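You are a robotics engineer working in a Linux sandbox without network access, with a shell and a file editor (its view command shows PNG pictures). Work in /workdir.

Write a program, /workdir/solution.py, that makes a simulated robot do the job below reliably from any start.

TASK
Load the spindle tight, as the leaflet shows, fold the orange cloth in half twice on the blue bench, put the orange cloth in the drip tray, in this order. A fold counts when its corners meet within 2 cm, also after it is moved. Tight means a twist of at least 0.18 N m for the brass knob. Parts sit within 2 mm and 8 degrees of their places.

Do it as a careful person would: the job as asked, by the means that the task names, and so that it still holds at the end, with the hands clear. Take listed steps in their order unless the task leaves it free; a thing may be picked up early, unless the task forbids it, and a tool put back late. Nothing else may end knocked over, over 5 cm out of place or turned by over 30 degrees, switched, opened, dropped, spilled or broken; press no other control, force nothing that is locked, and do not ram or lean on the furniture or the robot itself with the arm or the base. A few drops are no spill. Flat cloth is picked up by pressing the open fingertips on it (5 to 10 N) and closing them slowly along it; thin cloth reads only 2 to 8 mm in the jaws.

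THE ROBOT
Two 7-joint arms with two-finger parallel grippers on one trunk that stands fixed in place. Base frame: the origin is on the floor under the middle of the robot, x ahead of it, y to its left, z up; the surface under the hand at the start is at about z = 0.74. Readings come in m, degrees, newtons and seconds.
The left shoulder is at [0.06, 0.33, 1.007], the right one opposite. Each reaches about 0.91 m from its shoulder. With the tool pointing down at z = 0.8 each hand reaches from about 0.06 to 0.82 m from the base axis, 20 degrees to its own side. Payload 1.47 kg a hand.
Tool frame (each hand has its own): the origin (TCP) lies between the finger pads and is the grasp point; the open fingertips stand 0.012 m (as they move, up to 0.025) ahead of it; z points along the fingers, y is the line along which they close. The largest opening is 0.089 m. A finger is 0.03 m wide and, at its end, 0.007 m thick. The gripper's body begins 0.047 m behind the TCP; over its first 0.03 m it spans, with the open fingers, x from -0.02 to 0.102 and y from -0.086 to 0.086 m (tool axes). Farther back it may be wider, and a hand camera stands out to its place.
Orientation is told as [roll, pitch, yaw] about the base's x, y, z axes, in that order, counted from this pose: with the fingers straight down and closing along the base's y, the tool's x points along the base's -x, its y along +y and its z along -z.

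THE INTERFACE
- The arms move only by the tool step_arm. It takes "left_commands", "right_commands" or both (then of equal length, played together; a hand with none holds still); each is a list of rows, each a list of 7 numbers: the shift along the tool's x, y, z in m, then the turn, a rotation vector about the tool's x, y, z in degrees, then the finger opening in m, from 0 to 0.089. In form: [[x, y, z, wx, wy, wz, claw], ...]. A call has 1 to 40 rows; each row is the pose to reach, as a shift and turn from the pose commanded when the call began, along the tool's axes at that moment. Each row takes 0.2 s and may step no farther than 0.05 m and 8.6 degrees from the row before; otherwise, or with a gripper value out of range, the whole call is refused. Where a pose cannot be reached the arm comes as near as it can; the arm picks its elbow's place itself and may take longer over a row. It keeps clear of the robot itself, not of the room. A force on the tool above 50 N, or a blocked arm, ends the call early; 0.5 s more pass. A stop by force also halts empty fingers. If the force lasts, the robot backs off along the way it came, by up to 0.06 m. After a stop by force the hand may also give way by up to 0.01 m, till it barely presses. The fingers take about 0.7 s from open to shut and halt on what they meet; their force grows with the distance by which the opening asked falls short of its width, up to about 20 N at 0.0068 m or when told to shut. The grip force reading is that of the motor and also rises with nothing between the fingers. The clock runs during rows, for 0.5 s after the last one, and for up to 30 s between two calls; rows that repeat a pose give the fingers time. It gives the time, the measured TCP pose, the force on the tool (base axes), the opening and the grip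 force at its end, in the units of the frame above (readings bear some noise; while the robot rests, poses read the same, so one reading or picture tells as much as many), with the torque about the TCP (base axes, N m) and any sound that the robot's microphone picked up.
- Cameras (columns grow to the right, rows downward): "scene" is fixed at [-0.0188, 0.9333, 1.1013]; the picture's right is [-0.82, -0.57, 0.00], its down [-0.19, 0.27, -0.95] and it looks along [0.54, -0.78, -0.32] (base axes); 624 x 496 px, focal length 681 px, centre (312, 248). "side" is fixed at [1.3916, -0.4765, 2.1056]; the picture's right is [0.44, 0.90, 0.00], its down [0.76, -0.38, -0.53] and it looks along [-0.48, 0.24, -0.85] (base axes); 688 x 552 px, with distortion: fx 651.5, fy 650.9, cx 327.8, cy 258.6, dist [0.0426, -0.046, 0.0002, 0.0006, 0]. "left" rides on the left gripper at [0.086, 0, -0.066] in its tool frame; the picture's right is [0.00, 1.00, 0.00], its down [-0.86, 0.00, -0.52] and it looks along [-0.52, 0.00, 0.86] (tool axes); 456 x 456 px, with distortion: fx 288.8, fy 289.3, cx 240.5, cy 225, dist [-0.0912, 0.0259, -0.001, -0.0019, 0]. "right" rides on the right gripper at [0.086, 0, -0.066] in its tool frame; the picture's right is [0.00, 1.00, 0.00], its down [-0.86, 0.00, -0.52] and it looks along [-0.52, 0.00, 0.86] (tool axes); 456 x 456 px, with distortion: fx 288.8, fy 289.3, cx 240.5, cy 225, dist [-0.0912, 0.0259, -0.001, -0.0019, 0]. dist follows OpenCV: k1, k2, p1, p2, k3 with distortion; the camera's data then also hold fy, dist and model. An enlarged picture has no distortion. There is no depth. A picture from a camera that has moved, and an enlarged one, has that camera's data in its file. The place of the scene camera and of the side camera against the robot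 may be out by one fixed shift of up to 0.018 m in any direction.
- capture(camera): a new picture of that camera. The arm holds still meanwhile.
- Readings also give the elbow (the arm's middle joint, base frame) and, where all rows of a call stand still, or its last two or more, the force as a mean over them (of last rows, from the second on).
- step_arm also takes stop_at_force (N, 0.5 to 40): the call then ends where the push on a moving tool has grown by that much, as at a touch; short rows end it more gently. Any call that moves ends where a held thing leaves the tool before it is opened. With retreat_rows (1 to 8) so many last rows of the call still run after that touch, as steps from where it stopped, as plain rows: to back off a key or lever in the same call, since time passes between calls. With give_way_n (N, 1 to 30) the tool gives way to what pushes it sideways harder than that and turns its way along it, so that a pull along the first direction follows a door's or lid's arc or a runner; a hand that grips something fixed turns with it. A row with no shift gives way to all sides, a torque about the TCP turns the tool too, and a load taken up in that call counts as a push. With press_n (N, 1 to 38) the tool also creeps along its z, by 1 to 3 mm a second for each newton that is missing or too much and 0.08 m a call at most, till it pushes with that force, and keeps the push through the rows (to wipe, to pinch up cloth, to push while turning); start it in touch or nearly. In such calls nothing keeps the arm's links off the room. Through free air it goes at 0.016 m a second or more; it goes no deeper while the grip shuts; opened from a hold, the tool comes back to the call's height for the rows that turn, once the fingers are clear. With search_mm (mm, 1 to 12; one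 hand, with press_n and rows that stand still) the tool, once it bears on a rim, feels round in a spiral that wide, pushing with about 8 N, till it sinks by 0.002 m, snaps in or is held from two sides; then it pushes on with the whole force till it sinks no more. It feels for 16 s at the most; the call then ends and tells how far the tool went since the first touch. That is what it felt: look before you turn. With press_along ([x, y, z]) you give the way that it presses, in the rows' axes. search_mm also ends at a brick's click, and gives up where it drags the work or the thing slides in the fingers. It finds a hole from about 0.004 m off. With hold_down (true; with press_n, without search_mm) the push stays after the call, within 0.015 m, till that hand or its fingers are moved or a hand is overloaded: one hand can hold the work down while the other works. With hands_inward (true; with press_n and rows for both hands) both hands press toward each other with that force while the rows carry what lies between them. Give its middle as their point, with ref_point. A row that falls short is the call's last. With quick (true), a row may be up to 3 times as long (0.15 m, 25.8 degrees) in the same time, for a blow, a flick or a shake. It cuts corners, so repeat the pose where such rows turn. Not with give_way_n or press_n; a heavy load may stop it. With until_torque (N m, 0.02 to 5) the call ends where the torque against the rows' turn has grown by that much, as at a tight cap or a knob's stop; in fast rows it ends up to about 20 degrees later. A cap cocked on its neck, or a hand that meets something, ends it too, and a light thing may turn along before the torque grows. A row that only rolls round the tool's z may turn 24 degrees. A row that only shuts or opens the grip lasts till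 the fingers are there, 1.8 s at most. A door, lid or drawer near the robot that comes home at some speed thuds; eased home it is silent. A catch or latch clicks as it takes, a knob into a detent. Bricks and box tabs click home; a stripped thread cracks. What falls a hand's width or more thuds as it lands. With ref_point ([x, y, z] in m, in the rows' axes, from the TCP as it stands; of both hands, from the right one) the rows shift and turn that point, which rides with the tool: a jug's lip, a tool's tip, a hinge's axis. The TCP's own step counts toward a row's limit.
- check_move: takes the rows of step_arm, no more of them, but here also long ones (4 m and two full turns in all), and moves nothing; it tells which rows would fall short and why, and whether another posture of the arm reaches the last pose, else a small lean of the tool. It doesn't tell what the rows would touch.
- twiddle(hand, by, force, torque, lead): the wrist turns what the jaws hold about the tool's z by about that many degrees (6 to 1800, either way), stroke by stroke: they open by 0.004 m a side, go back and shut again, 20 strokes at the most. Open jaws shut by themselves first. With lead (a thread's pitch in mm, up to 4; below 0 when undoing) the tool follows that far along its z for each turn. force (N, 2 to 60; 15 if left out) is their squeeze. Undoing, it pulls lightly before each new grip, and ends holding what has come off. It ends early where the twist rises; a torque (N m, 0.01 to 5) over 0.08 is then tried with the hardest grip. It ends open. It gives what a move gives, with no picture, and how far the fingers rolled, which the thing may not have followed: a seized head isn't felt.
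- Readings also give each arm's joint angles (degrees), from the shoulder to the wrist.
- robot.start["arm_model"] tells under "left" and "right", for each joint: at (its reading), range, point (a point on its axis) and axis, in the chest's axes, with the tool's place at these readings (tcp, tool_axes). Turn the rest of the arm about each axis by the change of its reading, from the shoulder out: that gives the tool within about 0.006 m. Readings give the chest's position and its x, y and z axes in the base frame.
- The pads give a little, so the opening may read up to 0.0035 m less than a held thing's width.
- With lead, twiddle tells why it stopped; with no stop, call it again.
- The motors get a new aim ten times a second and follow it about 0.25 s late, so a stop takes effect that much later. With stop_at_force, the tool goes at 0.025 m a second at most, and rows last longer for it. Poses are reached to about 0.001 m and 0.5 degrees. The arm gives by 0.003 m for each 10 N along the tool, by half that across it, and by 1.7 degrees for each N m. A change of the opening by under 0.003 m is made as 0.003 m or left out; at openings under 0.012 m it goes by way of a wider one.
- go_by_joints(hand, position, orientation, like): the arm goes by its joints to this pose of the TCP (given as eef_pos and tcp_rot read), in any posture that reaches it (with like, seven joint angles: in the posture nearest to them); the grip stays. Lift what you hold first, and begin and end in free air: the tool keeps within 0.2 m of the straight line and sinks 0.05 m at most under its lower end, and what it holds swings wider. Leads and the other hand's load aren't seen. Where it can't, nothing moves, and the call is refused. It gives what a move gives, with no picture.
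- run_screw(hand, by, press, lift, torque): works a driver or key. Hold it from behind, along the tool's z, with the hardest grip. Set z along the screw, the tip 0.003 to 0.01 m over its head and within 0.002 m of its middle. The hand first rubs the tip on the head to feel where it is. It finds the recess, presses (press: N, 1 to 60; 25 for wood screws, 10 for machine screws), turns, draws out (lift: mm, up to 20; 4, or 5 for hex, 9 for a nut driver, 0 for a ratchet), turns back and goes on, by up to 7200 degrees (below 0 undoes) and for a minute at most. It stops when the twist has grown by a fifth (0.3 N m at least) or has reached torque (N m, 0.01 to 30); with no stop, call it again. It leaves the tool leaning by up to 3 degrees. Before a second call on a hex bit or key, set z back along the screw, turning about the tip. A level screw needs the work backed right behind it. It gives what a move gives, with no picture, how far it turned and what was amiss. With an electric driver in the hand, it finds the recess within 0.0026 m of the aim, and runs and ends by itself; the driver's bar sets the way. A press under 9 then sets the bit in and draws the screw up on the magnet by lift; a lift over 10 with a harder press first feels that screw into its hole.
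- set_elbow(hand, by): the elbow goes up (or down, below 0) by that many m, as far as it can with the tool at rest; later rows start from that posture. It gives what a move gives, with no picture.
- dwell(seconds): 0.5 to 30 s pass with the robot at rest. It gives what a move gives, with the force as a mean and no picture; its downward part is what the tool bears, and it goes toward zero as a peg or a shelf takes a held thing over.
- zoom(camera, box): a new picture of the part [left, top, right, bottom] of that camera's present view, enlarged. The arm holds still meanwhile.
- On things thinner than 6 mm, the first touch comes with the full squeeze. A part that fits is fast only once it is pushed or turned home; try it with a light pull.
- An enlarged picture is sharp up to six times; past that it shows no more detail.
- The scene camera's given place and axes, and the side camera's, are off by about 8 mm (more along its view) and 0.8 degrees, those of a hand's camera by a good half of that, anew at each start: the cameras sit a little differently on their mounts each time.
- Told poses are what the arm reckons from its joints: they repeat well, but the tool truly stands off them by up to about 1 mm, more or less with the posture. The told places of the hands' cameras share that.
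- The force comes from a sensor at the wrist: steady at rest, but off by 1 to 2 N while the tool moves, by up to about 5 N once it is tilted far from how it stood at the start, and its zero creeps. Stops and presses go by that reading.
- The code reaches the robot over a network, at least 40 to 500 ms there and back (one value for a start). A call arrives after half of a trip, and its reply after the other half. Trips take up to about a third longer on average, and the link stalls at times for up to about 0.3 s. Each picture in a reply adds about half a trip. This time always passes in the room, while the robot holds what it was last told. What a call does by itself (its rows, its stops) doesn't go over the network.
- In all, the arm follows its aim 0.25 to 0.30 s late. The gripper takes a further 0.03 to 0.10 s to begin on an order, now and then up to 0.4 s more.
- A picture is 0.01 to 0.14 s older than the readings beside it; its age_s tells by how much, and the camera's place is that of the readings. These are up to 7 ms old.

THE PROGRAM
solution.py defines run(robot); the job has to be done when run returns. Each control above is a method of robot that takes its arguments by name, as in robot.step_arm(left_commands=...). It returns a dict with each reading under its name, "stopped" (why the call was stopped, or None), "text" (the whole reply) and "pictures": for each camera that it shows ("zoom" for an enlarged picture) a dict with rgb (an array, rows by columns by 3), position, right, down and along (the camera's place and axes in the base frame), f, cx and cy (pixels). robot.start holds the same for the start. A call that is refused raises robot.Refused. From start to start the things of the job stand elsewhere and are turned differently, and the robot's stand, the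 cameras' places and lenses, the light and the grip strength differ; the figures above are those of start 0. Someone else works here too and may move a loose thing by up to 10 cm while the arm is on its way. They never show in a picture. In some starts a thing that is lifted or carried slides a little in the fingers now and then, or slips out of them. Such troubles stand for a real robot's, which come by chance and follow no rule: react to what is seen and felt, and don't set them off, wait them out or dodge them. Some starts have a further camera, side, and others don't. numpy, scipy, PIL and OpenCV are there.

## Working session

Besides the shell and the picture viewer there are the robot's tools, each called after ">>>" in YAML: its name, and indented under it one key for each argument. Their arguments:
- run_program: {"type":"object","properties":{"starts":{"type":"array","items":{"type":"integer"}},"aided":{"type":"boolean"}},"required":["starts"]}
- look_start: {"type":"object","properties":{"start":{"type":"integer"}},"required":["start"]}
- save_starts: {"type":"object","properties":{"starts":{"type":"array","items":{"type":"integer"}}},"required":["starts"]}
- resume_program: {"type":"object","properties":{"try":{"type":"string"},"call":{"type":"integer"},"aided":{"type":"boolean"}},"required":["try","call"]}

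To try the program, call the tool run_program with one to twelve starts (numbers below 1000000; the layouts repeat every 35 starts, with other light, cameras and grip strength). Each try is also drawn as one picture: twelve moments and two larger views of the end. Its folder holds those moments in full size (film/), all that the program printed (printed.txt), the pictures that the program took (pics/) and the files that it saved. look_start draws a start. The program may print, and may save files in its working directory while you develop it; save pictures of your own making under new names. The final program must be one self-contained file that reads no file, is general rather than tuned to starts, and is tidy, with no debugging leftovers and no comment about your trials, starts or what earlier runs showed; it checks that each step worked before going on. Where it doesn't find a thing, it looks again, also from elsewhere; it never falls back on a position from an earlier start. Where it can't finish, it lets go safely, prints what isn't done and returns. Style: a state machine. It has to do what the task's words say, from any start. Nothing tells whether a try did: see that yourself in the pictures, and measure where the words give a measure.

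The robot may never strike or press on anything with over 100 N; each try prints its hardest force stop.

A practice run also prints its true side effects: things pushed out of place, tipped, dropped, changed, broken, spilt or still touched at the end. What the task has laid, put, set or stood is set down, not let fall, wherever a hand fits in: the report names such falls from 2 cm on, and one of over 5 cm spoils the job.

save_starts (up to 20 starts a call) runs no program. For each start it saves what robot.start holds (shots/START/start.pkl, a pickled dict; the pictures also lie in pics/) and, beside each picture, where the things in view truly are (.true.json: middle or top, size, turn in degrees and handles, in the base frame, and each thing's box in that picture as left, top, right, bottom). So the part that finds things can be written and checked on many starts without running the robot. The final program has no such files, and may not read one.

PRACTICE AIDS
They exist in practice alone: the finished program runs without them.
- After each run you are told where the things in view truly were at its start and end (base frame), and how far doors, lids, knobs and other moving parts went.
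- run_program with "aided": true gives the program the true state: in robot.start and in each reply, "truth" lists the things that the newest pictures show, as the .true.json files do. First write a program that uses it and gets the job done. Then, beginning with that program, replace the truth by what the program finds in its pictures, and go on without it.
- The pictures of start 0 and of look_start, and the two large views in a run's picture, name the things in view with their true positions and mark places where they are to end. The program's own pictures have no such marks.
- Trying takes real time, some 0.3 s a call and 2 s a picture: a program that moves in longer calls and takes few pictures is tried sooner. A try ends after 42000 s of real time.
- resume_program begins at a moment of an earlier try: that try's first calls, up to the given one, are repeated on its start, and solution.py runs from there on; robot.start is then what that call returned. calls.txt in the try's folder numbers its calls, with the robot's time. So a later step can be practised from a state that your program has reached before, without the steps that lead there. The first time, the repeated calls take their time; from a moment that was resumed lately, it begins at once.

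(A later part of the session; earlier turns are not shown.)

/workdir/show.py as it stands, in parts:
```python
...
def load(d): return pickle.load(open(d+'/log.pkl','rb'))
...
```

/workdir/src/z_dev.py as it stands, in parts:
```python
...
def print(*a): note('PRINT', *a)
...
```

```bash
cd /workdir && cat src/a_core.py src/b_view.py
```

```text
"""Loads the dipping spindle, folds the orange cloth twice and lays it in the drip tray.

Lengths are in metres, angles in degrees, places in the base frame unless said otherwise.
"""
from functools import cached_property
from itertools import product
from typing import NamedTuple

import cv2
import numpy as np
from scipy.optimize import least_squares
from scipy.spatial.distance import cdist
from scipy.spatial.transform import Rotation

# ---------------------------------------------------------------------------------------------
# The things of the job
# ---------------------------------------------------------------------------------------------

LEFT, RIGHT = 'left', 'right'
SIDE = {LEFT: 1, RIGHT: -1}
UP = np.array([0.0, 0.0, 1.0])
BENCH = 0.74
SHAFT_TIP = BENCH + 0.110
TRAVEL = SHAFT_TIP + 0.04           # fingertips at this height clear all but the leaflet
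LEAFLET_WIDTH, LEAFLET_HEIGHT, LEAFLET_DEPTH, LEAFLET_LEAN = 0.42, 0.265, 0.2, 30.0
TRAY_SIDE, TRAY_HEIGHT = 0.225, 0.02
THREAD_PITCH_MM = 1.25
KNOB_NECK_RADIUS, KNOB_NECK_HEIGHT = 0.008, 0.011
CLOTH_SIDE = 0.292


class Kind(NamedTuple):
    """A round thing. Standing, it shows round edges of the radii `rings`, at least this clearly."""
    name: str
    radius: float
    height: float
    rings: tuple
    clarity: float = 0.55


DISC = Kind('spindle', 0.035, 0.008, (0.035,), 0.33)
SPACER = Kind('spacer', 0.008, 0.014, (0.0042, 0.0084))
LARGE = Kind('large stator', 0.024, 0.020, (0.0041, 0.0086))
MEDIUM = Kind('medium stator', 0.020, 0.017, (0.0041, 0.0086))
SMALL = Kind('small stator', 0.016, 0.015, (0.0041, 0.0086))
KNOB = Kind('knob', 0.013, 0.023, (0.0121,), 0.63)
KINDS = (DISC, SPACER, LARGE, MEDIUM, SMALL, KNOB)
STACK = (SPACER, LARGE, SPACER, MEDIUM, SPACER, SMALL, KNOB)     # the leaflet's order


class Thing:
    """A round thing, where it was last seen, and the way its axis points from foot to top."""

    def __init__(self, kind, place, axis=UP):
        self.kind, self.place, self.axis = kind, at(place, BENCH), axis
        self.way_from_cloth = None

    @property
    def stands(self):
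        return self.axis[2] > 0.5

    @property
    def height(self):
        return self.kind.height if self.axis[2] else 2 * self.kind.radius

    @property
    def centre(self):
        return self.place + UP * self.height / 2


class Hold(NamedTuple):
    """A part in the left hand: its foot in the tool's frame, and the lean that has that lowest."""
    kind: Kind
    width: float
    foot: np.ndarray
    lean: float
    fit_to_load: bool


class Trouble(Exception):
    """A step did not work out."""


# ---------------------------------------------------------------------------------------------
# Geometry of the hand
# ---------------------------------------------------------------------------------------------

CAMERA_PLACE = np.array([0.086, 0.0, -0.066])
CAMERA_TILT = 31.1


def at(point, z):
    return np.array([point[0], point[1], z])


def unit(vector):
    return vector / np.linalg.norm(vector)


def heading(vector):
    return np.degrees(np.arctan2(vector[1], vector[0]))


def direction(angle):
    return np.array([np.cos(np.radians(angle)), np.sin(np.radians(angle)), 0.0])


def tool_axes(roll, pitch, yaw):
    turn = Rotation.from_euler('xyz', [roll, pitch, yaw], degrees=True)
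    return turn.as_matrix() @ np.diag([-1.0, 1.0, -1.0])


def finger_reach(width):
    """How far the fingertips stand ahead of the TCP; they swing on 55 mm links."""
    return np.sqrt(0.055 ** 2 - (width / 2 - 0.009) ** 2) - 0.030


class Pose(NamedTuple):
    """TCP and opening. At yaw 0 the camera is on the robot's side; lean tips the hand toward it."""
    point: np.ndarray
    yaw: float
    lean: float
    width: float

    @property
    def axes(self):
        return tool_axes(0.0, -self.lean, self.yaw)

    @classmethod
    def placing(cls, own, point, yaw, lean, width):
        """The pose that brings `own`, a point in the tool's frame, to `point`."""
        return cls(point - tool_axes(0.0, -lean, yaw) @ own, yaw, lean, width)

    @classmethod
    def tips(cls, point, yaw, lean, width):
        """The pose whose lowest fingertip edge is at `point`."""
        return cls.placing([0.012 * np.sign(lean), 0.0, finger_reach(width)], point, yaw, lean, width)

    def moved(self, shift):
        return self._replace(point=self.point + shift)

    def opened(self, width):
        return self._replace(width=width)

    def toward(self, other, share):
        return Pose(*(a + (b - a) * share for a, b in zip(self, other)))

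    def outline(self):
        """Points all over the hand, for clearance checks."""
        half, tip = self.width / 2, finger_reach(self.width)
        boxes = [((-0.015, 0.015), (half, half + 0.008), (tip - 0.012, tip)),
                 ((-0.015, 0.015), (half, half + 0.016), (tip - 0.040, tip - 0.012)),
                 ((-0.015, 0.015), (0.0, half + 0.030), (-0.047, tip - 0.040)),
                 ((-0.020, 0.020), (0.0, 0.080), (-0.077, -0.047)),
                 ((-0.040, 0.040), (0.0, 0.075), (-0.160, -0.077)),
                 ((-0.060, 0.090), (0.0, 0.020), (-0.140, -0.100)),
                 ((0.070, 0.105), (0.0, 0.015), (-0.100, -0.055)),
                 ((-0.045, 0.045), (0.045, 0.045), (-0.280, -0.160))]
        points = np.vstack([np.mgrid[tuple(slice(a, b, 1j * (2 + (b - a) // 0.009)) for a, b in box)]
                            .reshape(3, -1).T for box in boxes])
        return np.vstack([points, points * [1, -1, 1]]) @ self.axes.T + self.point


# ---------------------------------------------------------------------------------------------
# The arms
# ---------------------------------------------------------------------------------------------

class Arms:
    """Plays paths of poses and keeps track of what each arm was last told."""

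    def __init__(self, robot):
        self.robot, self.reply = robot, robot.start
        self.shoulder, self.aim, self.aim_axes = {}, {}, {}
        for hand in (LEFT, RIGHT):
            self.shoulder[hand] = np.add(robot.start['chest position'],
                                         robot.start['arm_model'][hand]['point'][0])
            self.aim[hand] = Pose(self.point(hand), 0.0, 0.0, min(self.width(hand), 0.089))
            self.take_reading(hand)

    def call(self, name, **arguments):
        try:
            reply = getattr(self.robot, name)(**arguments)
        except self.robot.Refused as refusal:
            raise Trouble(f'{name} was refused') from refusal
        if 'left_eef_pos' in reply:
            self.reply = reply
        return reply

    def point(self, hand):
        return np.array(self.reply[hand + '_eef_pos'], float)

    def axes(self, hand):
        return tool_axes(*self.reply[hand + '_tcp_rot'])

    def width(self, hand):
        return self.reply[hand + '_gripper_width']

    def lift_force(self, hand):
        return self.reply[hand + '_wrist_force'][2]

    def azimuth(self, hand, point):
        return heading(np.subtract(point[:2], self.shoulder[hand][:2]))

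    def wound(self, hand, pose):
        """The same pose, its yaw counted within the one full turn that the last joint allows."""
        stop = self.azimuth(hand, pose.point)
        return pose._replace(yaw=stop + (pose.yaw - stop) % 360)

    def reaches(self, hand, pose):
        """Whether the pose keeps off the stretched and the folded arm and the last joint's stops."""
        along = pose.axes[:, 2]
        flange = pose.point - 0.247 * along
        outward = direction(self.azimuth(hand, flange))
        wrist = flange - 0.076 * unit(outward - (outward @ along) * along)
        turn = (pose.yaw - self.azimuth(hand, pose.point)) % 360
        return 0.19 < np.linalg.norm(wrist - self.shoulder[hand]) < 0.638 and 14 < turn < 346

    def take_reading(self, hand):
        """Takes the measured pose for the commanded one."""
        point, axes = self.point(hand), self.axes(hand)
        near = self.azimuth(hand, point) + 180 + SIDE[hand] * self.reply[hand + '_joint angles'][6]
        yaw = near + (heading(axes[:, 1]) - 90 - near + 180) % 360 - 180
        lean = heading([-axes[2, 2], axes[:, 2] @ direction(yaw)])
        self.aim[hand], self.aim_axes[hand] = Pose(point, yaw, lean, self.aim[hand].width), axes

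    def error(self, hand, pose):
        turn = Rotation.from_matrix(self.axes(hand).T @ pose.axes).magnitude()
        return np.linalg.norm(self.point(hand) - pose.point), np.degrees(turn)

    def play(self, paths, step=0.04, ramp=0, hold=0, **options):
        """Moves the hands through their waypoints together; returns why it stopped early, or None.

        A row covers `step` at most. With `ramp`, each leg takes so many rows and the fingers move
        evenly over them; `hold` repeats the last pose.
        """
        tracks = [{hand: self.aim[hand] for hand in paths}]
        for goals in zip(*paths.values()):
            legs = {hand: (tracks[-1][hand], goal) for hand, goal in zip(paths, goals)}
            count = int(np.ceil(max(max(np.linalg.norm(b.point - a.point) / step, ramp, 1,
                                        np.hypot(b.yaw - a.yaw, b.lean - a.lean) / 7.5)
                                    for a, b in legs.values())))
            tracks += [{hand: (a if ramp else a.opened(b.width)).toward(b, row / count)
                        for hand, (a, b) in legs.items()} for row in range(1, count + 1)]
        tracks = tracks[1:] + tracks[-1:] * hold
        turns = any(abs(row[hand].yaw - self.aim[hand].yaw) > 150 for row in tracks for hand in row)
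        size = 20 if turns else 40
        for first in range(0, len(tracks), size):
            stopped = self._send(tracks[first:first + size], options)
            if stopped:
                return stopped
        return None

    def _send(self, rows, options):
        commands = {}
        for hand in rows[0]:
            origin, back = self.aim[hand].point, self.aim_axes[hand].T
            commands[hand + '_commands'] = [
                [*(back @ (row[hand].point - origin)).tolist(),
                 *Rotation.from_matrix(back @ row[hand].axes).as_rotvec(degrees=True).tolist(),
                 float(row[hand].width)] for row in rows]
        stopped = self.call('step_arm', **commands, **options)['stopped']
        for hand in rows[0]:
            pose = rows[-1][hand]
            if stopped:
                pose = min((row[hand] for row in rows[::-1]),
                           key=lambda pose: np.dot(self.error(hand, pose), [1, 0.001]))
            if stopped or 'press_n' in options:
                pose = pose._replace(point=self.point(hand))
            self.aim[hand], self.aim_axes[hand] = pose, pose.axes
        return stopped

    def move(self, hand, *poses, **options):
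        return self.play({hand: poses}, **options)

    def sweep(self, paths, **options):
        """Plays paths that have to be run to their end."""
        for remainder in (paths, {hand: [poses[-1]] * 2 for hand, poses in paths.items()}):
            stopped = self.play(remainder, **options)
            if stopped:
                raise Trouble(stopped)
            errors = np.array([self.error(hand, poses[-1]) for hand, poses in paths.items()])
            if (errors < [0.01, 3]).all():
                return
        for hand in paths:
            self.take_reading(hand)
        raise Trouble('an arm fell short')

    def go(self, hand, *poses, **options):
        self.sweep({hand: poses}, **options)

    def settle(self, hand, pose):
        """Goes to a pose in free air and takes out what is left of the error."""
        self.go(hand, pose, hold=1)
        distance, turn = self.error(hand, pose)
        if distance > 0.0005 or turn > 0.5:
            self.take_reading(hand)
            self.go(hand, pose, hold=1)

    def grip(self, hand, width):
        for _ in range(3):
            if not self.move(hand, self.aim[hand].opened(width)):
                return

    def swing(self, hand, pose, wrist=80):
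        """Goes by the joints to a pose high in free air, into the posture with the elbow up."""
        pose = self.wound(hand, pose)
        azimuth = self.azimuth(hand, pose.point)
        roll = np.clip(pose.yaw - azimuth - 180, -170, 170)
        like = [-SIDE[hand] * azimuth, 0, 0, 120, 0, wrist, SIDE[hand] * roll]
        self.call('go_by_joints', hand=hand, position=pose.point.tolist(),
                  orientation=[0.0, float(-pose.lean), float((pose.yaw + 180) % 360 - 180)],
                  like=[float(angle) for angle in like])
        self.aim[hand], self.aim_axes[hand] = pose.opened(self.aim[hand].width), pose.axes


# ---------------------------------------------------------------------------------------------
# Pictures
# ---------------------------------------------------------------------------------------------

class View:
    """A picture with its camera; `fix` is the mount's error (shift, turn) in the camera's axes."""

    def __init__(self, picture, fix):
        self.picture = picture
        told = np.array([picture['right'], picture['down'], picture['along']], float).T
        self.centre = picture['position'] + told @ fix[:3]
        self.axes = told @ Rotation.from_rotvec(fix[3:]).as_matrix()
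        self.focal = np.array([picture['f'], picture.get('fy', picture['f'])])
        self.middle = np.array([picture['cx'], picture['cy']])
        self.bend = np.array(picture.get('dist', np.zeros(5)), float)

    def pixels(self, points):
        local = (points - self.centre) @ self.axes
        x, y = np.moveaxis(np.clip(local[..., :2] / np.maximum(local[..., 2:], 1e-6), -3, 3), -1, 0)
        k1, k2, p1, p2, k3 = self.bend
        r2 = x * x + y * y
        radial = 1 + r2 * (k1 + r2 * (k2 + r2 * k3))
        bent = np.stack([x * radial + 2 * p1 * x * y + p2 * (r2 + 2 * x * x),
                         y * radial + 2 * p2 * x * y + p1 * (r2 + 2 * y * y)], -1)
        return (bent * self.focal + self.middle).astype(np.float32)

    def sample(self, image, points, outside=0.0):
        """The image's values at a two-dimensional array of points."""
        return cv2.remap(image, self.pixels(points), None, cv2.INTER_LINEAR, borderValue=outside)

    def sight_line(self, point):
        return point + np.linspace(0, 1, 100)[:, None] * (self.centre - point)

    @cached_property
    def shade(self):
        return np.log(cv2.GaussianBlur(self.picture['rgb'].astype(np.float32), (0, 0), 0.7) + 8)

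    @cached_property
    def tints(self):
        """Blueness, greenness and lightness, each counted from the bench's."""
        red, green, blue = np.moveaxis(self.shade, -1, 0)
        tints = np.dstack([blue - red, green - red, (red + green + blue) / 3])
        lit = tints[tints[..., 2] >= min(np.log(45), np.median(tints[..., 2]))]
        bench = np.median(lit[lit[:, 0] > np.percentile(lit[:, 0], 90) - 0.12], axis=0)
        return np.moveaxis(tints - np.maximum(bench, np.float32([0.17, 0.1, 0])), -1, 0)

    @cached_property
    def bench(self):
        blue, green, light = self.tints
        return np.clip((blue + 0.22) / 0.12, 0, 1) * (light > -0.7) * (green < 0.15 + blue / 2)

    @cached_property
    def cloth(self):
        blue, green, light = self.tints
        size = int(self.focal[0] * 0.006 / (self.centre[2] - BENCH)) * 2 + 1
        orange = ((blue < -0.7) & (green < -0.42) & (light > -1.0)).astype(np.float32)
        return cv2.morphologyEx(orange, cv2.MORPH_OPEN, np.ones((size, size), np.uint8))

    @cached_property
    def brass(self):
        blue, green, _ = self.tints
        return ((blue < -0.55) & (green > -0.42)).astype(np.float32)

    @cached_property
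    def clutter(self):
        """Whatever is neither bench nor cloth."""
        return 1 - np.maximum(self.bench, cv2.dilate(self.cloth, np.ones((3, 3), np.uint8)))


class Eyes:
    """The hand cameras."""

    def __init__(self, arms):
        self.arms = arms
        self.fix = {hand: np.zeros(6) for hand in (LEFT, RIGHT)}

    def look(self, hand):
        return View(self.arms.call('capture', camera=hand)['pictures'][hand], self.fix[hand])

    def close_up(self, hand, point, size):
        """An enlarged picture of what lies within `size` of the point."""
        lens, axes = self.arms.robot.start['pictures'][hand], self.arms.axes(hand)
        sin, cos = np.sin(np.radians(CAMERA_TILT)), np.cos(np.radians(CAMERA_TILT))
        local = np.array([[0, 1, 0], [-cos, 0, -sin], [-sin, 0, cos]]) @ (
            axes.T @ (point - self.arms.point(hand)) - CAMERA_PLACE)
        middle = local[:2] / local[2] * lens['f'] + [lens['cx'], lens['cy']]
        half = min(lens['f'] * size / local[2], 220)
        middle = np.clip(middle, half, np.array(lens['rgb'].shape[1::-1]) - half)
        box = [int(round(value)) for value in (*(middle - half), *(middle + half))]
        return View(self.arms.call('zoom', camera=hand, box=box)['pictures']['zoom'], self.fix[hand])

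    def calibrate(self, hand, sightings):
        """Fits the mount's error to (view, point) sightings of one point; returns that point."""
        def misfit(guess):
            terms = [guess[:3] / 0.008, guess[3:6] / 0.008]
            for view, point in sightings:
                fixed = View(view.picture, guess[:6])
                ray = fixed.axes @ view.axes.T @ (point - view.centre)
                seen = fixed.centre + ray * (point[2] - fixed.centre[2]) / ray[2]
                terms.append((seen[:2] - guess[6:]) / 0.0004)
            return np.concatenate(terms)

        fit = least_squares(misfit, np.r_[self.fix[hand], sightings[-1][1][:2]], x_scale=0.001)
        note('calibration misfit', np.abs(fit.fun).max())
        if np.abs(fit.fun).max() > 4:
            raise Trouble('the sightings do not agree')
        self.fix[hand] = fit.x[:6]
        return at(fit.x[6:], BENCH)
```

```bash
cd /workdir && cat show.py; cat src/z_dev.py; ls runs/050_start15 runs/050_start28; cat tr
```

```text
import sys,pickle,cv2,numpy as np,glob
def load(d): return pickle.load(open(d+'/log.pkl','rb'))
def img(e): return cv2.imdecode(e['png'],1)[...,::-1].copy()
def mont(ims,cols,S,name='v.png'):
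    ims=[cv2.resize(i,(S,int(S*i.shape[0]/i.shape[1])),interpolation=cv2.INTER_AREA) for i in ims]; H=max(i.shape[0] for i in ims)
    ims=[np.vstack([i,np.zeros((H-i.shape[0],S,3),np.uint8)]) for i in ims]
    while len(ims)%cols: ims.append(ims[0]*0)
    cv2.imwrite(name,np.vstack([np.hstack(ims[i:i+cols]) for i in range(0,len(ims),cols)]))
if __name__=='__main__':
    ims=[]
    for d in sorted(glob.glob('runs/'+sys.argv[1])):
        L=load(d)
        for e in eval(sys.argv[2]):
            i=img(e); cv2.putText(i,f"{d.split('start')[1]}:{e['n']}",(4,26),0,0.9,(0,255,255),2); ims.append(i)
    mont(ims,int(sys.argv[3]),int(sys.argv[4]))


import pickle, traceback, builtins
np.set_printoptions(precision=4, suppress=True, linewidth=200)
LOG = open('dbg.txt', 'w'); TRACE = open('trace.txt', 'w'); PICS = []; STATE = {}
NAMES = {'dipping spindle': DISC, 'white spacer': SPACER, 'large stator': LARGE, 'medium stator': MEDIUM, 'small stator': SMALL, 'brass knob': KNOB}
def note(*a): builtins.print(*[round(float(x), 4) if isinstance(x, (float, np.floating)) else x for x in a], file=LOG, flush=True)
def print(*a): note('PRINT', *a)
def mm(x): return np.round(np.asarray(x, float) * 1000, 1).tolist()
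def tag(view, name, **k):
    view.picture['log'].update(tag=name, **k); T = view.picture.get('truth') or []
    if name == 'cloth' and k['cloth']:
        c = Cloth(*k['cloth']); s = f'cloth {np.round(c.middle[:2], 3)} yaw {c.yaw:.0f} size {mm([c.length, c.width])}'
        for t in T:
            if t['name'] == 'orange cloth':
                C = (np.array(t['own_corners']) - c.middle) @ np.array([c.ahead, c.left]).T; D = np.linalg.norm(np.array(t['own_corners'])[:, None] - np.array(t['own_corners']), axis=2)
                s += f' own {np.round(C * 1000).astype(int).tolist()} near {np.sort(D, 1)[:, 1].max() * 1000:.0f} far {D.max() * 1000:.0f}'
        note(s)
    if k.get('tray'):
        for t in T:
            if t['name'] == 'drip tray' and 'centre' in t: note('tray', np.round(k['tray'][0][:2], 3), k['tray'][1], 'err', mm((k['tray'][0] - t['centre'])[:2]), round((k['tray'][1] - t['yaw'] + 45) % 90 - 45))
class Spy:
    def __init__(s, robot): s.r = robot; s.start = robot.start; s.Refused = robot.Refused; s.n = 0; s.last = robot.start
    def __getattr__(s, name):
        def call(**k):
            try: r = getattr(s.r, name)(**k)
            except s.Refused as e: note('REFUSED', name, str(e)[:300]); raise
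            s.n += 1
            if 'left_eef_pos' in r:
                s.last = r
                for h in ('left', 'right'):
                    if h + '_commands' in k or k.get('hand') == h: builtins.print(s.n, r['time_s'], name, h[0], len(k.get(h + '_commands', [])), {a: b for a, b in k.items() if a in ('press_n', 'stop_at_force', 'search_mm')} or '', r[h + '_eef_pos'], r[h + '_tcp_rot'], r[h + '_wrist_force'], r[h + '_gripper_width'], r[h + '_grip_force'], [round(x) for x in r[h + '_joint angles']], (r['stopped'] or '')[:40], file=TRACE, flush=True)
            if r.get('stopped') and 'as much as was asked' not in r['stopped'] and name != 'twiddle': note('  !', s.n, r['stopped'][:120])
            if name == 'twiddle': note('  twiddle', k['by'], k['torque'], r.get('fingers rolled'), (r['stopped'] or '')[-28:], round(r['left_joint angles'][6]))
            for x in r['text'].split('\n'):
                if x.startswith('sound') or 'heard' in x or 'microphone' in x: note('  sound', s.n, x[:100])
            if 'search_mm' in k: note('  search', s.n, [x for x in r['text'].split('\n') if not x.startswith(('left_', 'right_', 'time_s', 'chest')) and 'joints allow' not in x])
            if name in ('capture', 'zoom'):
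                p = r['pictures'][k['camera'] if name == 'capture' else 'zoom']; p['truth'] = r.get('truth')
                e = dict(n=s.n, cam=k['camera'], kind_of=name, box=k.get('box'), state=STATE.get('state'), fix=STATE['job'].eyes.fix[k['camera']].copy() if k['camera'] in (LEFT, RIGHT) else None, pic={a: b for a, b in p.items() if a not in ('rgb', 'truth')}, png=cv2.imencode('.png', p['rgb'])[1], truth=r.get('truth'),
                         read={a: b for a, b in s.last.items() if a.startswith(('left', 'right'))}); PICS.append(e); p['log'] = e
            return r
        return call
def nearest(T, kind, place): return min((t for t in T or [] if NAMES.get(t['name']) is kind), key=lambda t: np.linalg.norm((t['centre'] - place)[:2]), default=None)
def traced(f):
    def g(self):
        STATE['state'] = f.__name__; note(f'[{self.arms.robot.n}]', f.__name__, self.arms.reply['time_s']); r = f(self)
        if f.__name__ == 'calibrate': x = self.eyes.fix[LEFT]; note('fix', mm(x[:3]), np.round(np.degrees(x[3:]), 2))
        if f.__name__ == 'survey':
            T = [t for v in self.views for t in v.picture['truth'] or []]; E = [(th, nearest(T, th.kind, th.place)) for th in self.loose + [self.spindle]]
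            note('seen', len(self.views), 'views', len(self.loose), 'missing', [k.name for k in self.missing()], 'maxerr', max([round(1000 * np.linalg.norm((th.place - t['centre'])[:2])) for th, t in E if t] + [0]), [(th.kind.name, np.round(th.place[:2], 3), np.round(th.axis, 2), t and t['tilt']) for th, t in E if not th.stands or t and 10 < t['tilt'] < 170] or '')
        return r
    g.__name__ = f.__name__; return g
for _n in ('wake recover give_up survey calibrate fetch put_down feel_stack thread hold_base start_knob screw_down inspect_cloth fold_once fold_again stow inspect_tray spread').split():
    if hasattr(Job, _n): setattr(Job, _n, traced(getattr(Job, _n)))
_spot, _identify, _slide = Job.spot, identify, Job.slide_down_shaft
def spot(self, thing, reach=0.012):
    guess = thing.place.copy(); n = len(PICS)
    try: return _spot(self, thing, reach)
    finally:
        e = PICS[-1]; e.update(tag='locate', kind=thing.kind.name, guess=guess, found=thing.place.copy(), axis=thing.axis); t = nearest(e['truth'], thing.kind, guess)
        if t and self.calibrated:
            err = (thing.place - t['centre'])[:2]; STATE.setdefault('errs', []).append(np.linalg.norm(err))
            if np.linalg.norm(err) > 0.002: note('  spot err', e['n'], thing.kind.name, mm(err))
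        if self.held and e['truth']:
            t = min((t for t in e['truth'] if NAMES.get(t['name']) is self.held.kind and t['centre'][2] > 0.85), key=lambda t: np.linalg.norm(t['centre'] - self.foot()), default=None)
            if t:
                err = np.array(t['centre']) - UP * self.held.kind.height / 2 - self.foot()
                if np.linalg.norm(err) > 0.0025 or t['tilt'] > 2: note('  held err', mm(err), t['tilt'])
Job.spot = spot
def identify(view, guess):
    r = _identify(view, guess); view.picture['log'].update(tag='identify', guess=guess, kind=r and r.kind.name); return r
def slide(self):
    _slide(self); STATE.setdefault('seats', []).append(self.foot()[2] - self.stack_top)
Job.slide_down_shaft = slide
def run(robot):
    spy = Spy(robot); job = STATE['job'] = Job(spy)
    try: (START(job) if 'START' in globals() else job.run())
    except Exception:
        note('\n'.join(x for x in traceback.format_exc().split('\n') if x.strip(' ~^'))[-400:])
    note('seats', mm(STATE.get('seats', [])), 'spot errs', mm(np.percentile(STATE.get('errs', [0]), [50, 100])), 'time', job.arms.reply['time_s'], 'pics', len(PICS))
    pickle.dump(PICS, open('log.pkl', 'wb'))
runs/050_start15:
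calls.txt
dbg.txt
film
film.png
log.pkl
pics
printed.txt
solution.py
trace.txt

runs/050_start28:
calls.txt
dbg.txt
film
film.png
log.pkl
pics
printed.txt
solution.py
trace.txt
#!/bin/bash
# tr RUN FROM TO
awk -v a=$2 -v b=$3 '$1>=a && $1<=b' /workdir/runs/$1/trace.txt | sed 's/step_arm//; s/stopped in row/S/; s/([a-z]* hand)//; s/stop_at_force/sf/; s/, /,/g' | cut -c1-150
```

```bash
cd /workdir && ./tr 050_start28 196 290
```

```text
197 244.6  l 2  [0.565,0.4512,0.788] [0.0,0.2,-10.1] [0.4,0.0,0.0] 0.0476 0.0 [-12,24,-1,117,1,39,156] 
198 246.1  l 1 {'sf': 6} [0.5649,0.451,0.7674] [0.0,0.2,-10.1] [0.3,-0.2,0.0] 0.0476 0.1 [-12,27,-1,117,1,36,156] 
199 247.8  l 1  [0.5648,0.451,0.7677] [0.0,0.2,-10.1] [0.1,-0.1,-0.2] 0.0324 27.0 [-12,27,-1,117,1,36,156] 
200 250.0  l 7  [0.5646,0.4515,0.9273] [0.1,0.0,-10.2] [0.4,0.0,-0.8] 0.0324 28.0 [-11,11,-3,110,1,59,156] 
201 253.2  l 9  [0.4692,0.1593,0.9275] [0.1,-0.1,-39.7] [0.2,-0.2,-0.7] 0.0324 27.3 [8,-3,15,127,1,56,162] 
202 254.2  l 2  [0.4688,0.1593,0.8924] [0.1,-0.1,-39.7] [0.1,-0.2,-0.5] 0.0324 27.7 [8,0,15,130,0,50,163] 
203 255.2  l 2  [0.4674,0.1599,0.8935] [0.1,-0.1,-40.2] [0.2,-0.2,-0.6] 0.0324 27.7 [8,0,15,130,0,50,162] 
205 256.3  l 2  [0.466,0.1603,0.8829] [0.1,-0.1,-40.2] [0.2,-0.3,-0.6] 0.0324 27.0 [8,1,15,131,0,48,163] 
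206 257.4  l 2  [0.466,0.1602,0.883] [-0.4,0.0,-39.7] [0.2,0.0,-0.7] 0.0324 27.9 [8,1,15,131,0,49,163] 
207 259.5  l 1 {'sf': 3.5} [0.4657,0.16,0.8544] [-0.4,0.0,-39.7] [1.4,-0.2,-1.1] 0.032 26.9 [8,4,14,132,-1,44,164] S 1 : the force 
208 260.5  l 1  [0.4656,0.16,0.8544] [-0.4,0.1,-39.7] [0.4,-0.3,-0.1] 0.0444 0.1 [8,4,14,132,-1,44,164] 
209 261.9  l 3  [0.4664,0.1598,0.914] [-0.4,0.0,-39.7] [0.6,0.2,-0.2] 0.0444 0.1 [8,-2,14,128,1,54,162] 
211 265.6  l 14  [0.2741,0.2474,0.9113] [0.2,-21.7,-130.1] [-0.3,0.6,-0.6] 0.0412 0.1 [20,-38,-14,159,10,70,54] 
213 267.1  l 4  [0.2746,0.2473,0.8097] [-0.1,-21.7,-130.0] [-0.3,0.4,-0.7] 0.0412 0.1 [24,-22,-19,167,15,47,46] 
214 268.1  l 2  [0.2744,0.246,0.8099] [-0.2,-22.2,-129.9] [-0.2,0.5,-0.4] 0.0412 0.1 [24,-22,-19,166,16,48,45] 
216 270.0  l 2  [0.2751,0.2451,0.7948] [-0.2,-22.2,-129.9] [-0.1,0.5,-0.5] 0.0412 0.0 [26,-18,-20,167,18,44,43] 
217 271.0  l 2  [0.2744,0.2458,0.795] [0.5,-21.8,-130.2] [-0.2,0.8,-0.6] 0.0412 0.1 [25,-19,-20,168,18,43,43] 
218 272.7  l 1 {'sf': 6} [0.2741,0.2457,0.7743] [0.5,-21.8,-130.1] [-0.2,0.7,-0.4] 0.0412 0.0 [28,-13,-21,168,23,38,38] 
219 273.9  l 1  [0.274,0.2457,0.7743] [0.4,-21.8,-130.1] [-0.6,0.9,-0.3] 0.026 27.6 [28,-13,-21,168,23,38,38] 
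220 275.2  l 7  [0.2734,0.2467,0.862] [0.6,-21.7,-130.2] [-0.3,0.7,-0.6] 0.0145 0.1 [22,-33,-18,164,11,59,52] S 5 : the held t
221 276.0  l 1  [0.2735,0.2465,0.8616] [0.0,-21.7,-130.0] [-0.4,0.6,-0.8] 0.0304 0.1 [22,-32,-17,164,11,59,52] 
222 277.4  l 4  [0.2731,0.2471,0.925] [0.0,-21.6,-130.0] [-0.3,0.5,-0.7] 0.0304 0.1 [20,-40,-15,157,10,73,56] 
223 278.2  r 1  [0.3198,-0.4499,1.0568] [0.0,-0.4,-179.8] [-0.4,0.5,0.6] 0.0888 0.1 [-25,-38,0,135,0,83,-25] 
224 279.0  r 1  [0.3201,-0.45,1.0569] [0.0,-0.3,-179.8] [-0.2,0.4,0.5] 0.0888 0.0 [-25,-38,0,135,0,83,-25] 
225 280.0  r 2  [0.3198,-0.45,1.0569] [0.1,0.4,-179.8] [-0.4,0.3,0.5] 0.0888 0.0 [-25,-38,0,136,0,82,-25] 
226 283.2  l 12  [0.5211,0.2564,1.0698] [-0.2,31.1,171.0] [-0.1,0.9,0.9] 0.0888 0.0 [30,-26,-18,136,-14,38,11] 
229 285.7  l 4  [0.4278,0.2316,1.0634] [0.0,12.1,164.9] [-0.2,0.1,0.0] 0.0888 0.0 [35,-30,-16,132,-10,66,8] 
232 289.6  l 8  [0.5863,0.04,1.0693] [0.2,30.8,150.9] [0.0,1.4,0.6] 0.0888 0.0 [42,2,-13,110,1,37,-1] 
234 293.8  l 12  [0.5315,0.4411,1.0707] [0.0,22.1,-166.2] [0.4,0.0,0.8] 0.0888 0.2 [20,-18,-30,123,-13,51,10] 
236 298.3  l 14  [0.3511,0.3797,1.0689] [0.3,31.3,101.8] [-0.6,1.8,-0.4] 0.0888 0.1 [42,-60,-48,134,-11,83,-69] 
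239 301.7  l 9  [0.2667,0.227,0.9116] [-0.4,-22.1,125.3] [0.9,-1.3,0.2] 0.0391 0.1 [40,-27,-5,150,-10,78,-15] 
241 303.2  l 4  [0.262,0.2243,0.813] [-0.1,-22.2,105.4] [0.9,-1.2,0.2] 0.0391 0.0 [42,-16,-4,161,-17,55,-24] 
242 304.2  l 2  [0.2617,0.2232,0.813] [-0.1,-22.2,104.9] [0.9,-1.2,0.5] 0.0391 0.1 [42,-16,-4,161,-17,55,-24] 
244 305.9  l 5  [0.2579,0.2246,0.7979] [-0.2,-21.8,79.9] [1.2,-1.1,0.8] 0.0391 0.1 [44,-20,-2,168,-27,47,-37] 
245 306.9  l 2  [0.2575,0.2256,0.7978] [0.1,-22.2,79.8] [0.9,-1.0,0.7] 0.0391 0.1 [44,-19,-2,168,-27,47,-37] 
246 308.4  l 1 {'sf': 6} [0.2576,0.2255,0.7751] [0.1,-22.2,79.8] [0.9,-1.0,0.7] 0.0391 0.0 [43,-13,-2,168,-30,41,-34] 
247 309.4  l 1  [0.2575,0.2247,0.7757] [0.1,-22.2,79.8] [0.6,-2.0,2.8] 0.0283 27.8 [43,-14,-2,168,-30,42,-34] 
248 310.8  l 1  [0.2569,0.2256,0.7748] [0.1,-22.2,79.8] [0.9,-1.1,0.5] 0.0439 0.0 [43,-13,-2,168,-30,41,-33] 
249 313.1  l 8  [0.2569,0.2257,0.9227] [0.1,-22.1,79.7] [0.6,-1.3,0.2] 0.0439 0.1 [49,-39,-2,158,-20,76,-46] 
250 313.9  r 1  [0.3199,-0.4498,1.0567] [0.1,0.4,-179.8] [-0.1,0.5,0.6] 0.0888 0.1 [-25,-38,0,136,0,82,-25] 
251 314.7  r 1  [0.3199,-0.4498,1.0567] [0.1,0.4,-179.8] [-0.1,0.4,0.6] 0.0888 0.1 [-25,-38,0,136,0,82,-25] 
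252 315.7  r 2  [0.3199,-0.4497,1.0567] [-0.4,0.0,179.7] [-0.1,0.5,0.5] 0.0888 0.0 [-25,-38,0,135,0,83,-25] 
253 319.5  l 16  [0.5222,0.2576,1.0704] [0.2,30.9,171.2] [0.1,1.1,1.0] 0.0888 0.0 [22,-25,-12,135,-9,38,6] 
256 322.1  l 4  [0.4275,0.2313,1.0636] [-0.3,12.4,164.9] [-0.1,0.5,0.4] 0.0888 0.0 [25,-30,-8,132,-5,65,5] 
259 326.1  l 8  [0.5859,0.0394,1.0678] [0.4,30.8,151.2] [-0.2,1.4,0.6] 0.0888 0.0 [32,2,-3,110,1,37,0] 
262 330.9  l 12  [0.5327,0.4419,1.0721] [-0.2,22.0,-166.6] [0.2,0.3,0.6] 0.0888 0.1 [12,-17,-23,123,-10,51,7] 
264 334.8  l 14  [0.3514,0.3782,1.0694] [-0.3,31.1,102.0] [-0.7,1.9,0.0] 0.0888 0.0 [36,-55,-46,134,-6,81,-75] 
267 338.1  l 9  [0.2642,0.2288,0.9117] [0.0,-22.4,119.8] [0.5,-1.4,0.2] 0.0391 0.0 [33,-28,3,151,-8,77,-22] 
269 340.6  l 5  [0.2589,0.2279,0.8135] [0.3,-22.0,94.7] [0.7,-1.3,0.5] 0.0391 0.1 [36,-20,4,164,-18,53,-33] 
270 341.6  l 2  [0.2602,0.2259,0.813] [-0.2,-22.3,94.9] [0.8,-1.1,0.4] 0.0391 0.1 [36,-19,5,164,-18,53,-32] 
272 343.4  l 5  [0.2561,0.2277,0.7981] [0.0,-22.3,70.1] [0.9,-1.1,0.6] 0.0391 0.1 [38,-23,5,171,-27,44,-45] 
273 344.9  l 1 {'sf': 6} [0.2563,0.2272,0.7751] [0.0,-22.3,70.2] [0.8,-0.8,0.8] 0.0391 0.1 [36,-16,6,171,-32,38,-41] 
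274 345.8  l 1  [0.2568,0.2263,0.7764] [0.1,-22.3,70.0] [1.2,-1.6,3.5] 0.0288 0.5 [36,-16,6,171,-31,38,-41] S 1 : the force 
275 347.4  l 1  [0.2577,0.2253,0.7786] [-0.4,-22.4,70.5] [0.7,-1.9,8.8] 0.0163 16.7 [36,-17,7,171,-31,39,-41] 
276 349.3  l 1  [0.2567,0.2275,0.7751] [0.3,-22.3,70.2] [0.8,-1.3,0.7] 0.0324 0.0 [36,-16,6,171,-31,38,-41] 
277 351.6  l 8  [0.2572,0.227,0.9216] [0.2,-22.2,70.2] [0.7,-1.1,0.5] 0.0324 0.1 [43,-43,4,161,-18,73,-57] 
278 352.6  r 1  [0.32,-0.4503,1.0566] [-0.2,0.1,179.7] [-0.5,-0.1,0.4] 0.0888 0.0 [-25,-38,0,135,0,83,-25] 
279 353.4  r 1  [0.3198,-0.45,1.0567] [0.0,0.3,179.7] [-0.2,0.3,0.5] 0.0888 0.1 [-25,-38,0,136,0,82,-24] 
280 354.4  r 2  [0.32,-0.45,1.0566] [-0.1,-0.5,-179.8] [-0.1,0.5,0.6] 0.0888 0.1 [-24,-38,0,135,0,83,-25] 
281 358.4  l 17  [0.5223,0.2546,1.0692] [0.0,30.6,170.9] [-0.1,1.1,0.7] 0.0888 0.0 [14,-24,-4,135,-3,38,2] 
284 361.0  l 4  [0.4274,0.2328,1.0632] [-0.2,12.4,164.9] [0.4,0.1,-0.2] 0.0888 0.1 [16,-30,-1,132,-1,65,1] 
287 362.9  l 1  [0.4276,0.2329,1.0632] [-0.2,12.3,164.9] [0.2,0.2,-0.1] 0.0888 0.1 [16,-29,-1,132,-1,65,0] 
288 363.7  l 1  [0.4276,0.2329,1.0632] [-0.2,12.3,164.9] [0.3,0.3,0.2] 0.0888 0.0 [16,-29,-1,132,-1,65,0] 
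289 364.5  r 1  [0.32,-0.4501,1.0567] [-0.1,-0.4,-179.8] [-0.2,0.2,0.6] 0.0888 0.0 [-24,-38,0,135,0,83,-25] 
290 365.3  r 1  [0.32,-0.4501,1.0567] [-0.1,-0.4,-179.8] [-0.3,0.3,0.6] 0.0888 0.0 [-24,-38,0,135,0,83,-25] 
```

```bash
cd /workdir && sed -n 285,303p src/d_job.py; python3 - <<'E'
import pickle,numpy as np
L=pickle.load(open('runs/050_start28/log.pkl','rb'))
for e in L:
    if 210<=e['n']<=300:
        t=[t for t in e['truth'] or [] if t['name']=='brass knob']
        print(e['n'],e['kind_of'],e.get('tag'),e.get('kind'),e.get('found'),e.get('axis'),[{k:v for k,v in x.items() if k in('centre','tilt','yaw','axis','up','size')} for x in t])
print(t)
E
python3 show.py '050_start28' '[e for e in L if e["n"] in (212,215,238,240,243,266,268,271,286)]' 3 380
```

```text
        return [0.0, 22.0] if high_enough and can_plumb(at(self.spindle.place, self.stack_top), self.spindle) else [22.0]

    def grasps(self, part, by_ends):
        """The poses that grip a part, with the fingers still open round it."""
        kind = part.kind
        width = kind.height if by_ends else 2 * kind.radius
        reach = finger_reach(width)
        if part.stands:
            return [Pose.placing([0.0, 0.0, reach],
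                                 part.place + UP * (0.011 if kind is KNOB else 0.0068 if lean else 0.003),
                                 yaw, lean, width + 0.016) for yaw, lean in product(YAWS, self.leans(part))]
        if by_ends:
            return [Pose.placing([offset, 0.0, reach - depth], part.centre, heading(part.axis) + turn, lean, width + 0.016)
                    for offset, depth, lean in ((-0.013, 0.005, 0.0), (0.013, 0.005, 0.0), (0.0, 0.001, 22.0))
                    for turn in (90, 270)]
        if kind is KNOB:
            head = at(part.place + part.axis * KNOB_NECK_HEIGHT / 2, BENCH + kind.radius)
            return [Pose.placing([-0.003, 0.0, reach - 0.005], head, yaw, 18.0, width + 0.02)
                    for yaw in (YAWS if part.axis[2] else [heading(part.axis) + 180])]
210 zoom locate spindle [0.46468345 0.16037055 0.74      ] [0. 0. 1.] [{'centre': [0.27, 0.24, 0.751], 'size': [0.026, 0.026, 0.023], 'yaw': -23.0, 'tilt': 0}]
212 zoom locate knob [0.26866216 0.23889193 0.74      ] [0. 0. 1.] [{'centre': [0.27, 0.24, 0.751], 'size': [0.026, 0.026, 0.023], 'yaw': -23.0, 'tilt': 0}]
215 zoom locate knob [0.26868705 0.23918186 0.74      ] [0. 0. 1.] [{'centre': [0.27, 0.24, 0.751], 'size': [0.026, 0.026, 0.023], 'yaw': -23.0, 'tilt': 0}]
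227 capture None None None None [{'centre': [0.26, 0.233, 0.753], 'size': [0.026, 0.026, 0.023], 'yaw': -41.0, 'tilt': 65}]
228 zoom identify spindle None None [{'centre': [0.26, 0.233, 0.753], 'size': [0.026, 0.026, 0.023], 'yaw': -41.0, 'tilt': 65}]
230 capture None None None None [{'centre': [0.26, 0.233, 0.753], 'size': [0.026, 0.026, 0.023], 'yaw': -41.0, 'tilt': 65}]
231 zoom identify None None None [{'centre': [0.26, 0.233, 0.753], 'size': [0.026, 0.026, 0.023], 'yaw': -41.0, 'tilt': 65}]
233 capture None None None None [{'centre': [0.26, 0.233, 0.753], 'size': [0.026, 0.026, 0.023], 'yaw': -41.0, 'tilt': 65}]
235 capture None None None None [{'centre': [0.26, 0.233, 0.753], 'size': [0.026, 0.026, 0.023], 'yaw': -41.0, 'tilt': 65}]
237 capture None None None None [{'centre': [0.26, 0.233, 0.753], 'size': [0.026, 0.026, 0.023], 'yaw': -41.0, 'tilt': 65}]
238 zoom identify knob None None [{'centre': [0.26, 0.233, 0.753], 'size': [0.026, 0.026, 0.023], 'yaw': -41.0, 'tilt': 65}]
240 zoom locate knob [0.2588 0.232  0.74  ] [-0.96592583 -0.25881905  0.        ] [{'centre': [0.26, 0.233, 0.753], 'size': [0.026, 0.026, 0.023], 'yaw': -41.0, 'tilt': 65}]
243 zoom locate knob [0.2592 0.234  0.74  ] [-0.98480775  0.17364818  0.        ] [{'centre': [0.26, 0.233, 0.753], 'size': [0.026, 0.026, 0.023], 'yaw': -41.0, 'tilt': 65}]
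254 capture None None None None [{'centre': [0.26, 0.235, 0.753], 'size': [0.026, 0.026, 0.023], 'yaw': -38.0, 'tilt': 65}]
255 zoom identify spindle None None [{'centre': [0.26, 0.235, 0.753], 'size': [0.026, 0.026, 0.023], 'yaw': -38.0, 'tilt': 65}]
257 capture None None None None [{'centre': [0.26, 0.235, 0.753], 'size': [0.026, 0.026, 0.023], 'yaw': -38.0, 'tilt': 65}]
258 zoom identify None None None [{'centre': [0.26, 0.235, 0.753], 'size': [0.026, 0.026, 0.023], 'yaw': -38.0, 'tilt': 65}]
260 capture None None None None [{'centre': [0.26, 0.235, 0.753], 'size': [0.026, 0.026, 0.023], 'yaw': -38.0, 'tilt': 65}]
261 zoom identify None None None [{'centre': [0.26, 0.235, 0.753], 'size': [0.026, 0.026, 0.023], 'yaw': -38.0, 'tilt': 65}]
263 capture None None None None [{'centre': [0.26, 0.235, 0.753], 'size': [0.026, 0.026, 0.023], 'yaw': -38.0, 'tilt': 65}]
265 capture None None None None [{'centre': [0.26, 0.235, 0.753], 'size': [0.026, 0.026, 0.023], 'yaw': -38.0, 'tilt': 65}]
266 zoom identify knob None None [{'centre': [0.26, 0.235, 0.753], 'size': [0.026, 0.026, 0.023], 'yaw': -38.0, 'tilt': 65}]
268 zoom locate knob [0.2596 0.2352 0.74  ] [-0.9961947  -0.08715574  0.        ] [{'centre': [0.26, 0.235, 0.753], 'size': [0.026, 0.026, 0.023], 'yaw': -38.0, 'tilt': 65}]
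271 zoom locate knob [0.2592 0.2364 0.74  ] [-0.93969262  0.34202014  0.        ] [{'centre': [0.26, 0.235, 0.753], 'size': [0.026, 0.026, 0.023], 'yaw': -38.0, 'tilt': 65}]
282 capture None None None None [{'centre': [0.269, 0.246, 0.752], 'size': [0.026, 0.026, 0.023], 'yaw': 3.0, 'tilt': 66}]
283 zoom identify spindle None None [{'centre': [0.269, 0.246, 0.752], 'size': [0.026, 0.026, 0.023], 'yaw': 3.0, 'tilt': 66}]
285 capture None None None None [{'centre': [0.269, 0.246, 0.752], 'size': [0.026, 0.026, 0.023], 'yaw': 3.0, 'tilt': 66}]
286 zoom identify knob None None [{'centre': [0.269, 0.246, 0.752], 'size': [0.026, 0.026, 0.023], 'yaw': 3.0, 'tilt': 66}]
293 capture None None None None [{'centre': [0.269, 0.246, 0.752], 'size': [0.026, 0.026, 0.023], 'yaw': 3.0, 'tilt': 66}]
294 zoom identify spindle None None [{'centre': [0.269, 0.246, 0.752], 'size': [0.026, 0.026, 0.023], 'yaw': 3.0, 'tilt': 66}]
296 capture None None None None [{'centre': [0.269, 0.246, 0.752], 'size': [0.026, 0.026, 0.023], 'yaw': 3.0, 'tilt': 66}]
297 zoom identify knob None None [{'centre': [0.269, 0.246, 0.752], 'size': [0.026, 0.026, 0.023], 'yaw': 3.0, 'tilt': 66}]
[{'name': 'brass knob', 'centre': [0.269, 0.246, 0.752], 'size': [0.026, 0.026, 0.023], 'yaw': 3.0, 'tilt': 66, 'foot_top_z': [0.733, 0.771]}]
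```

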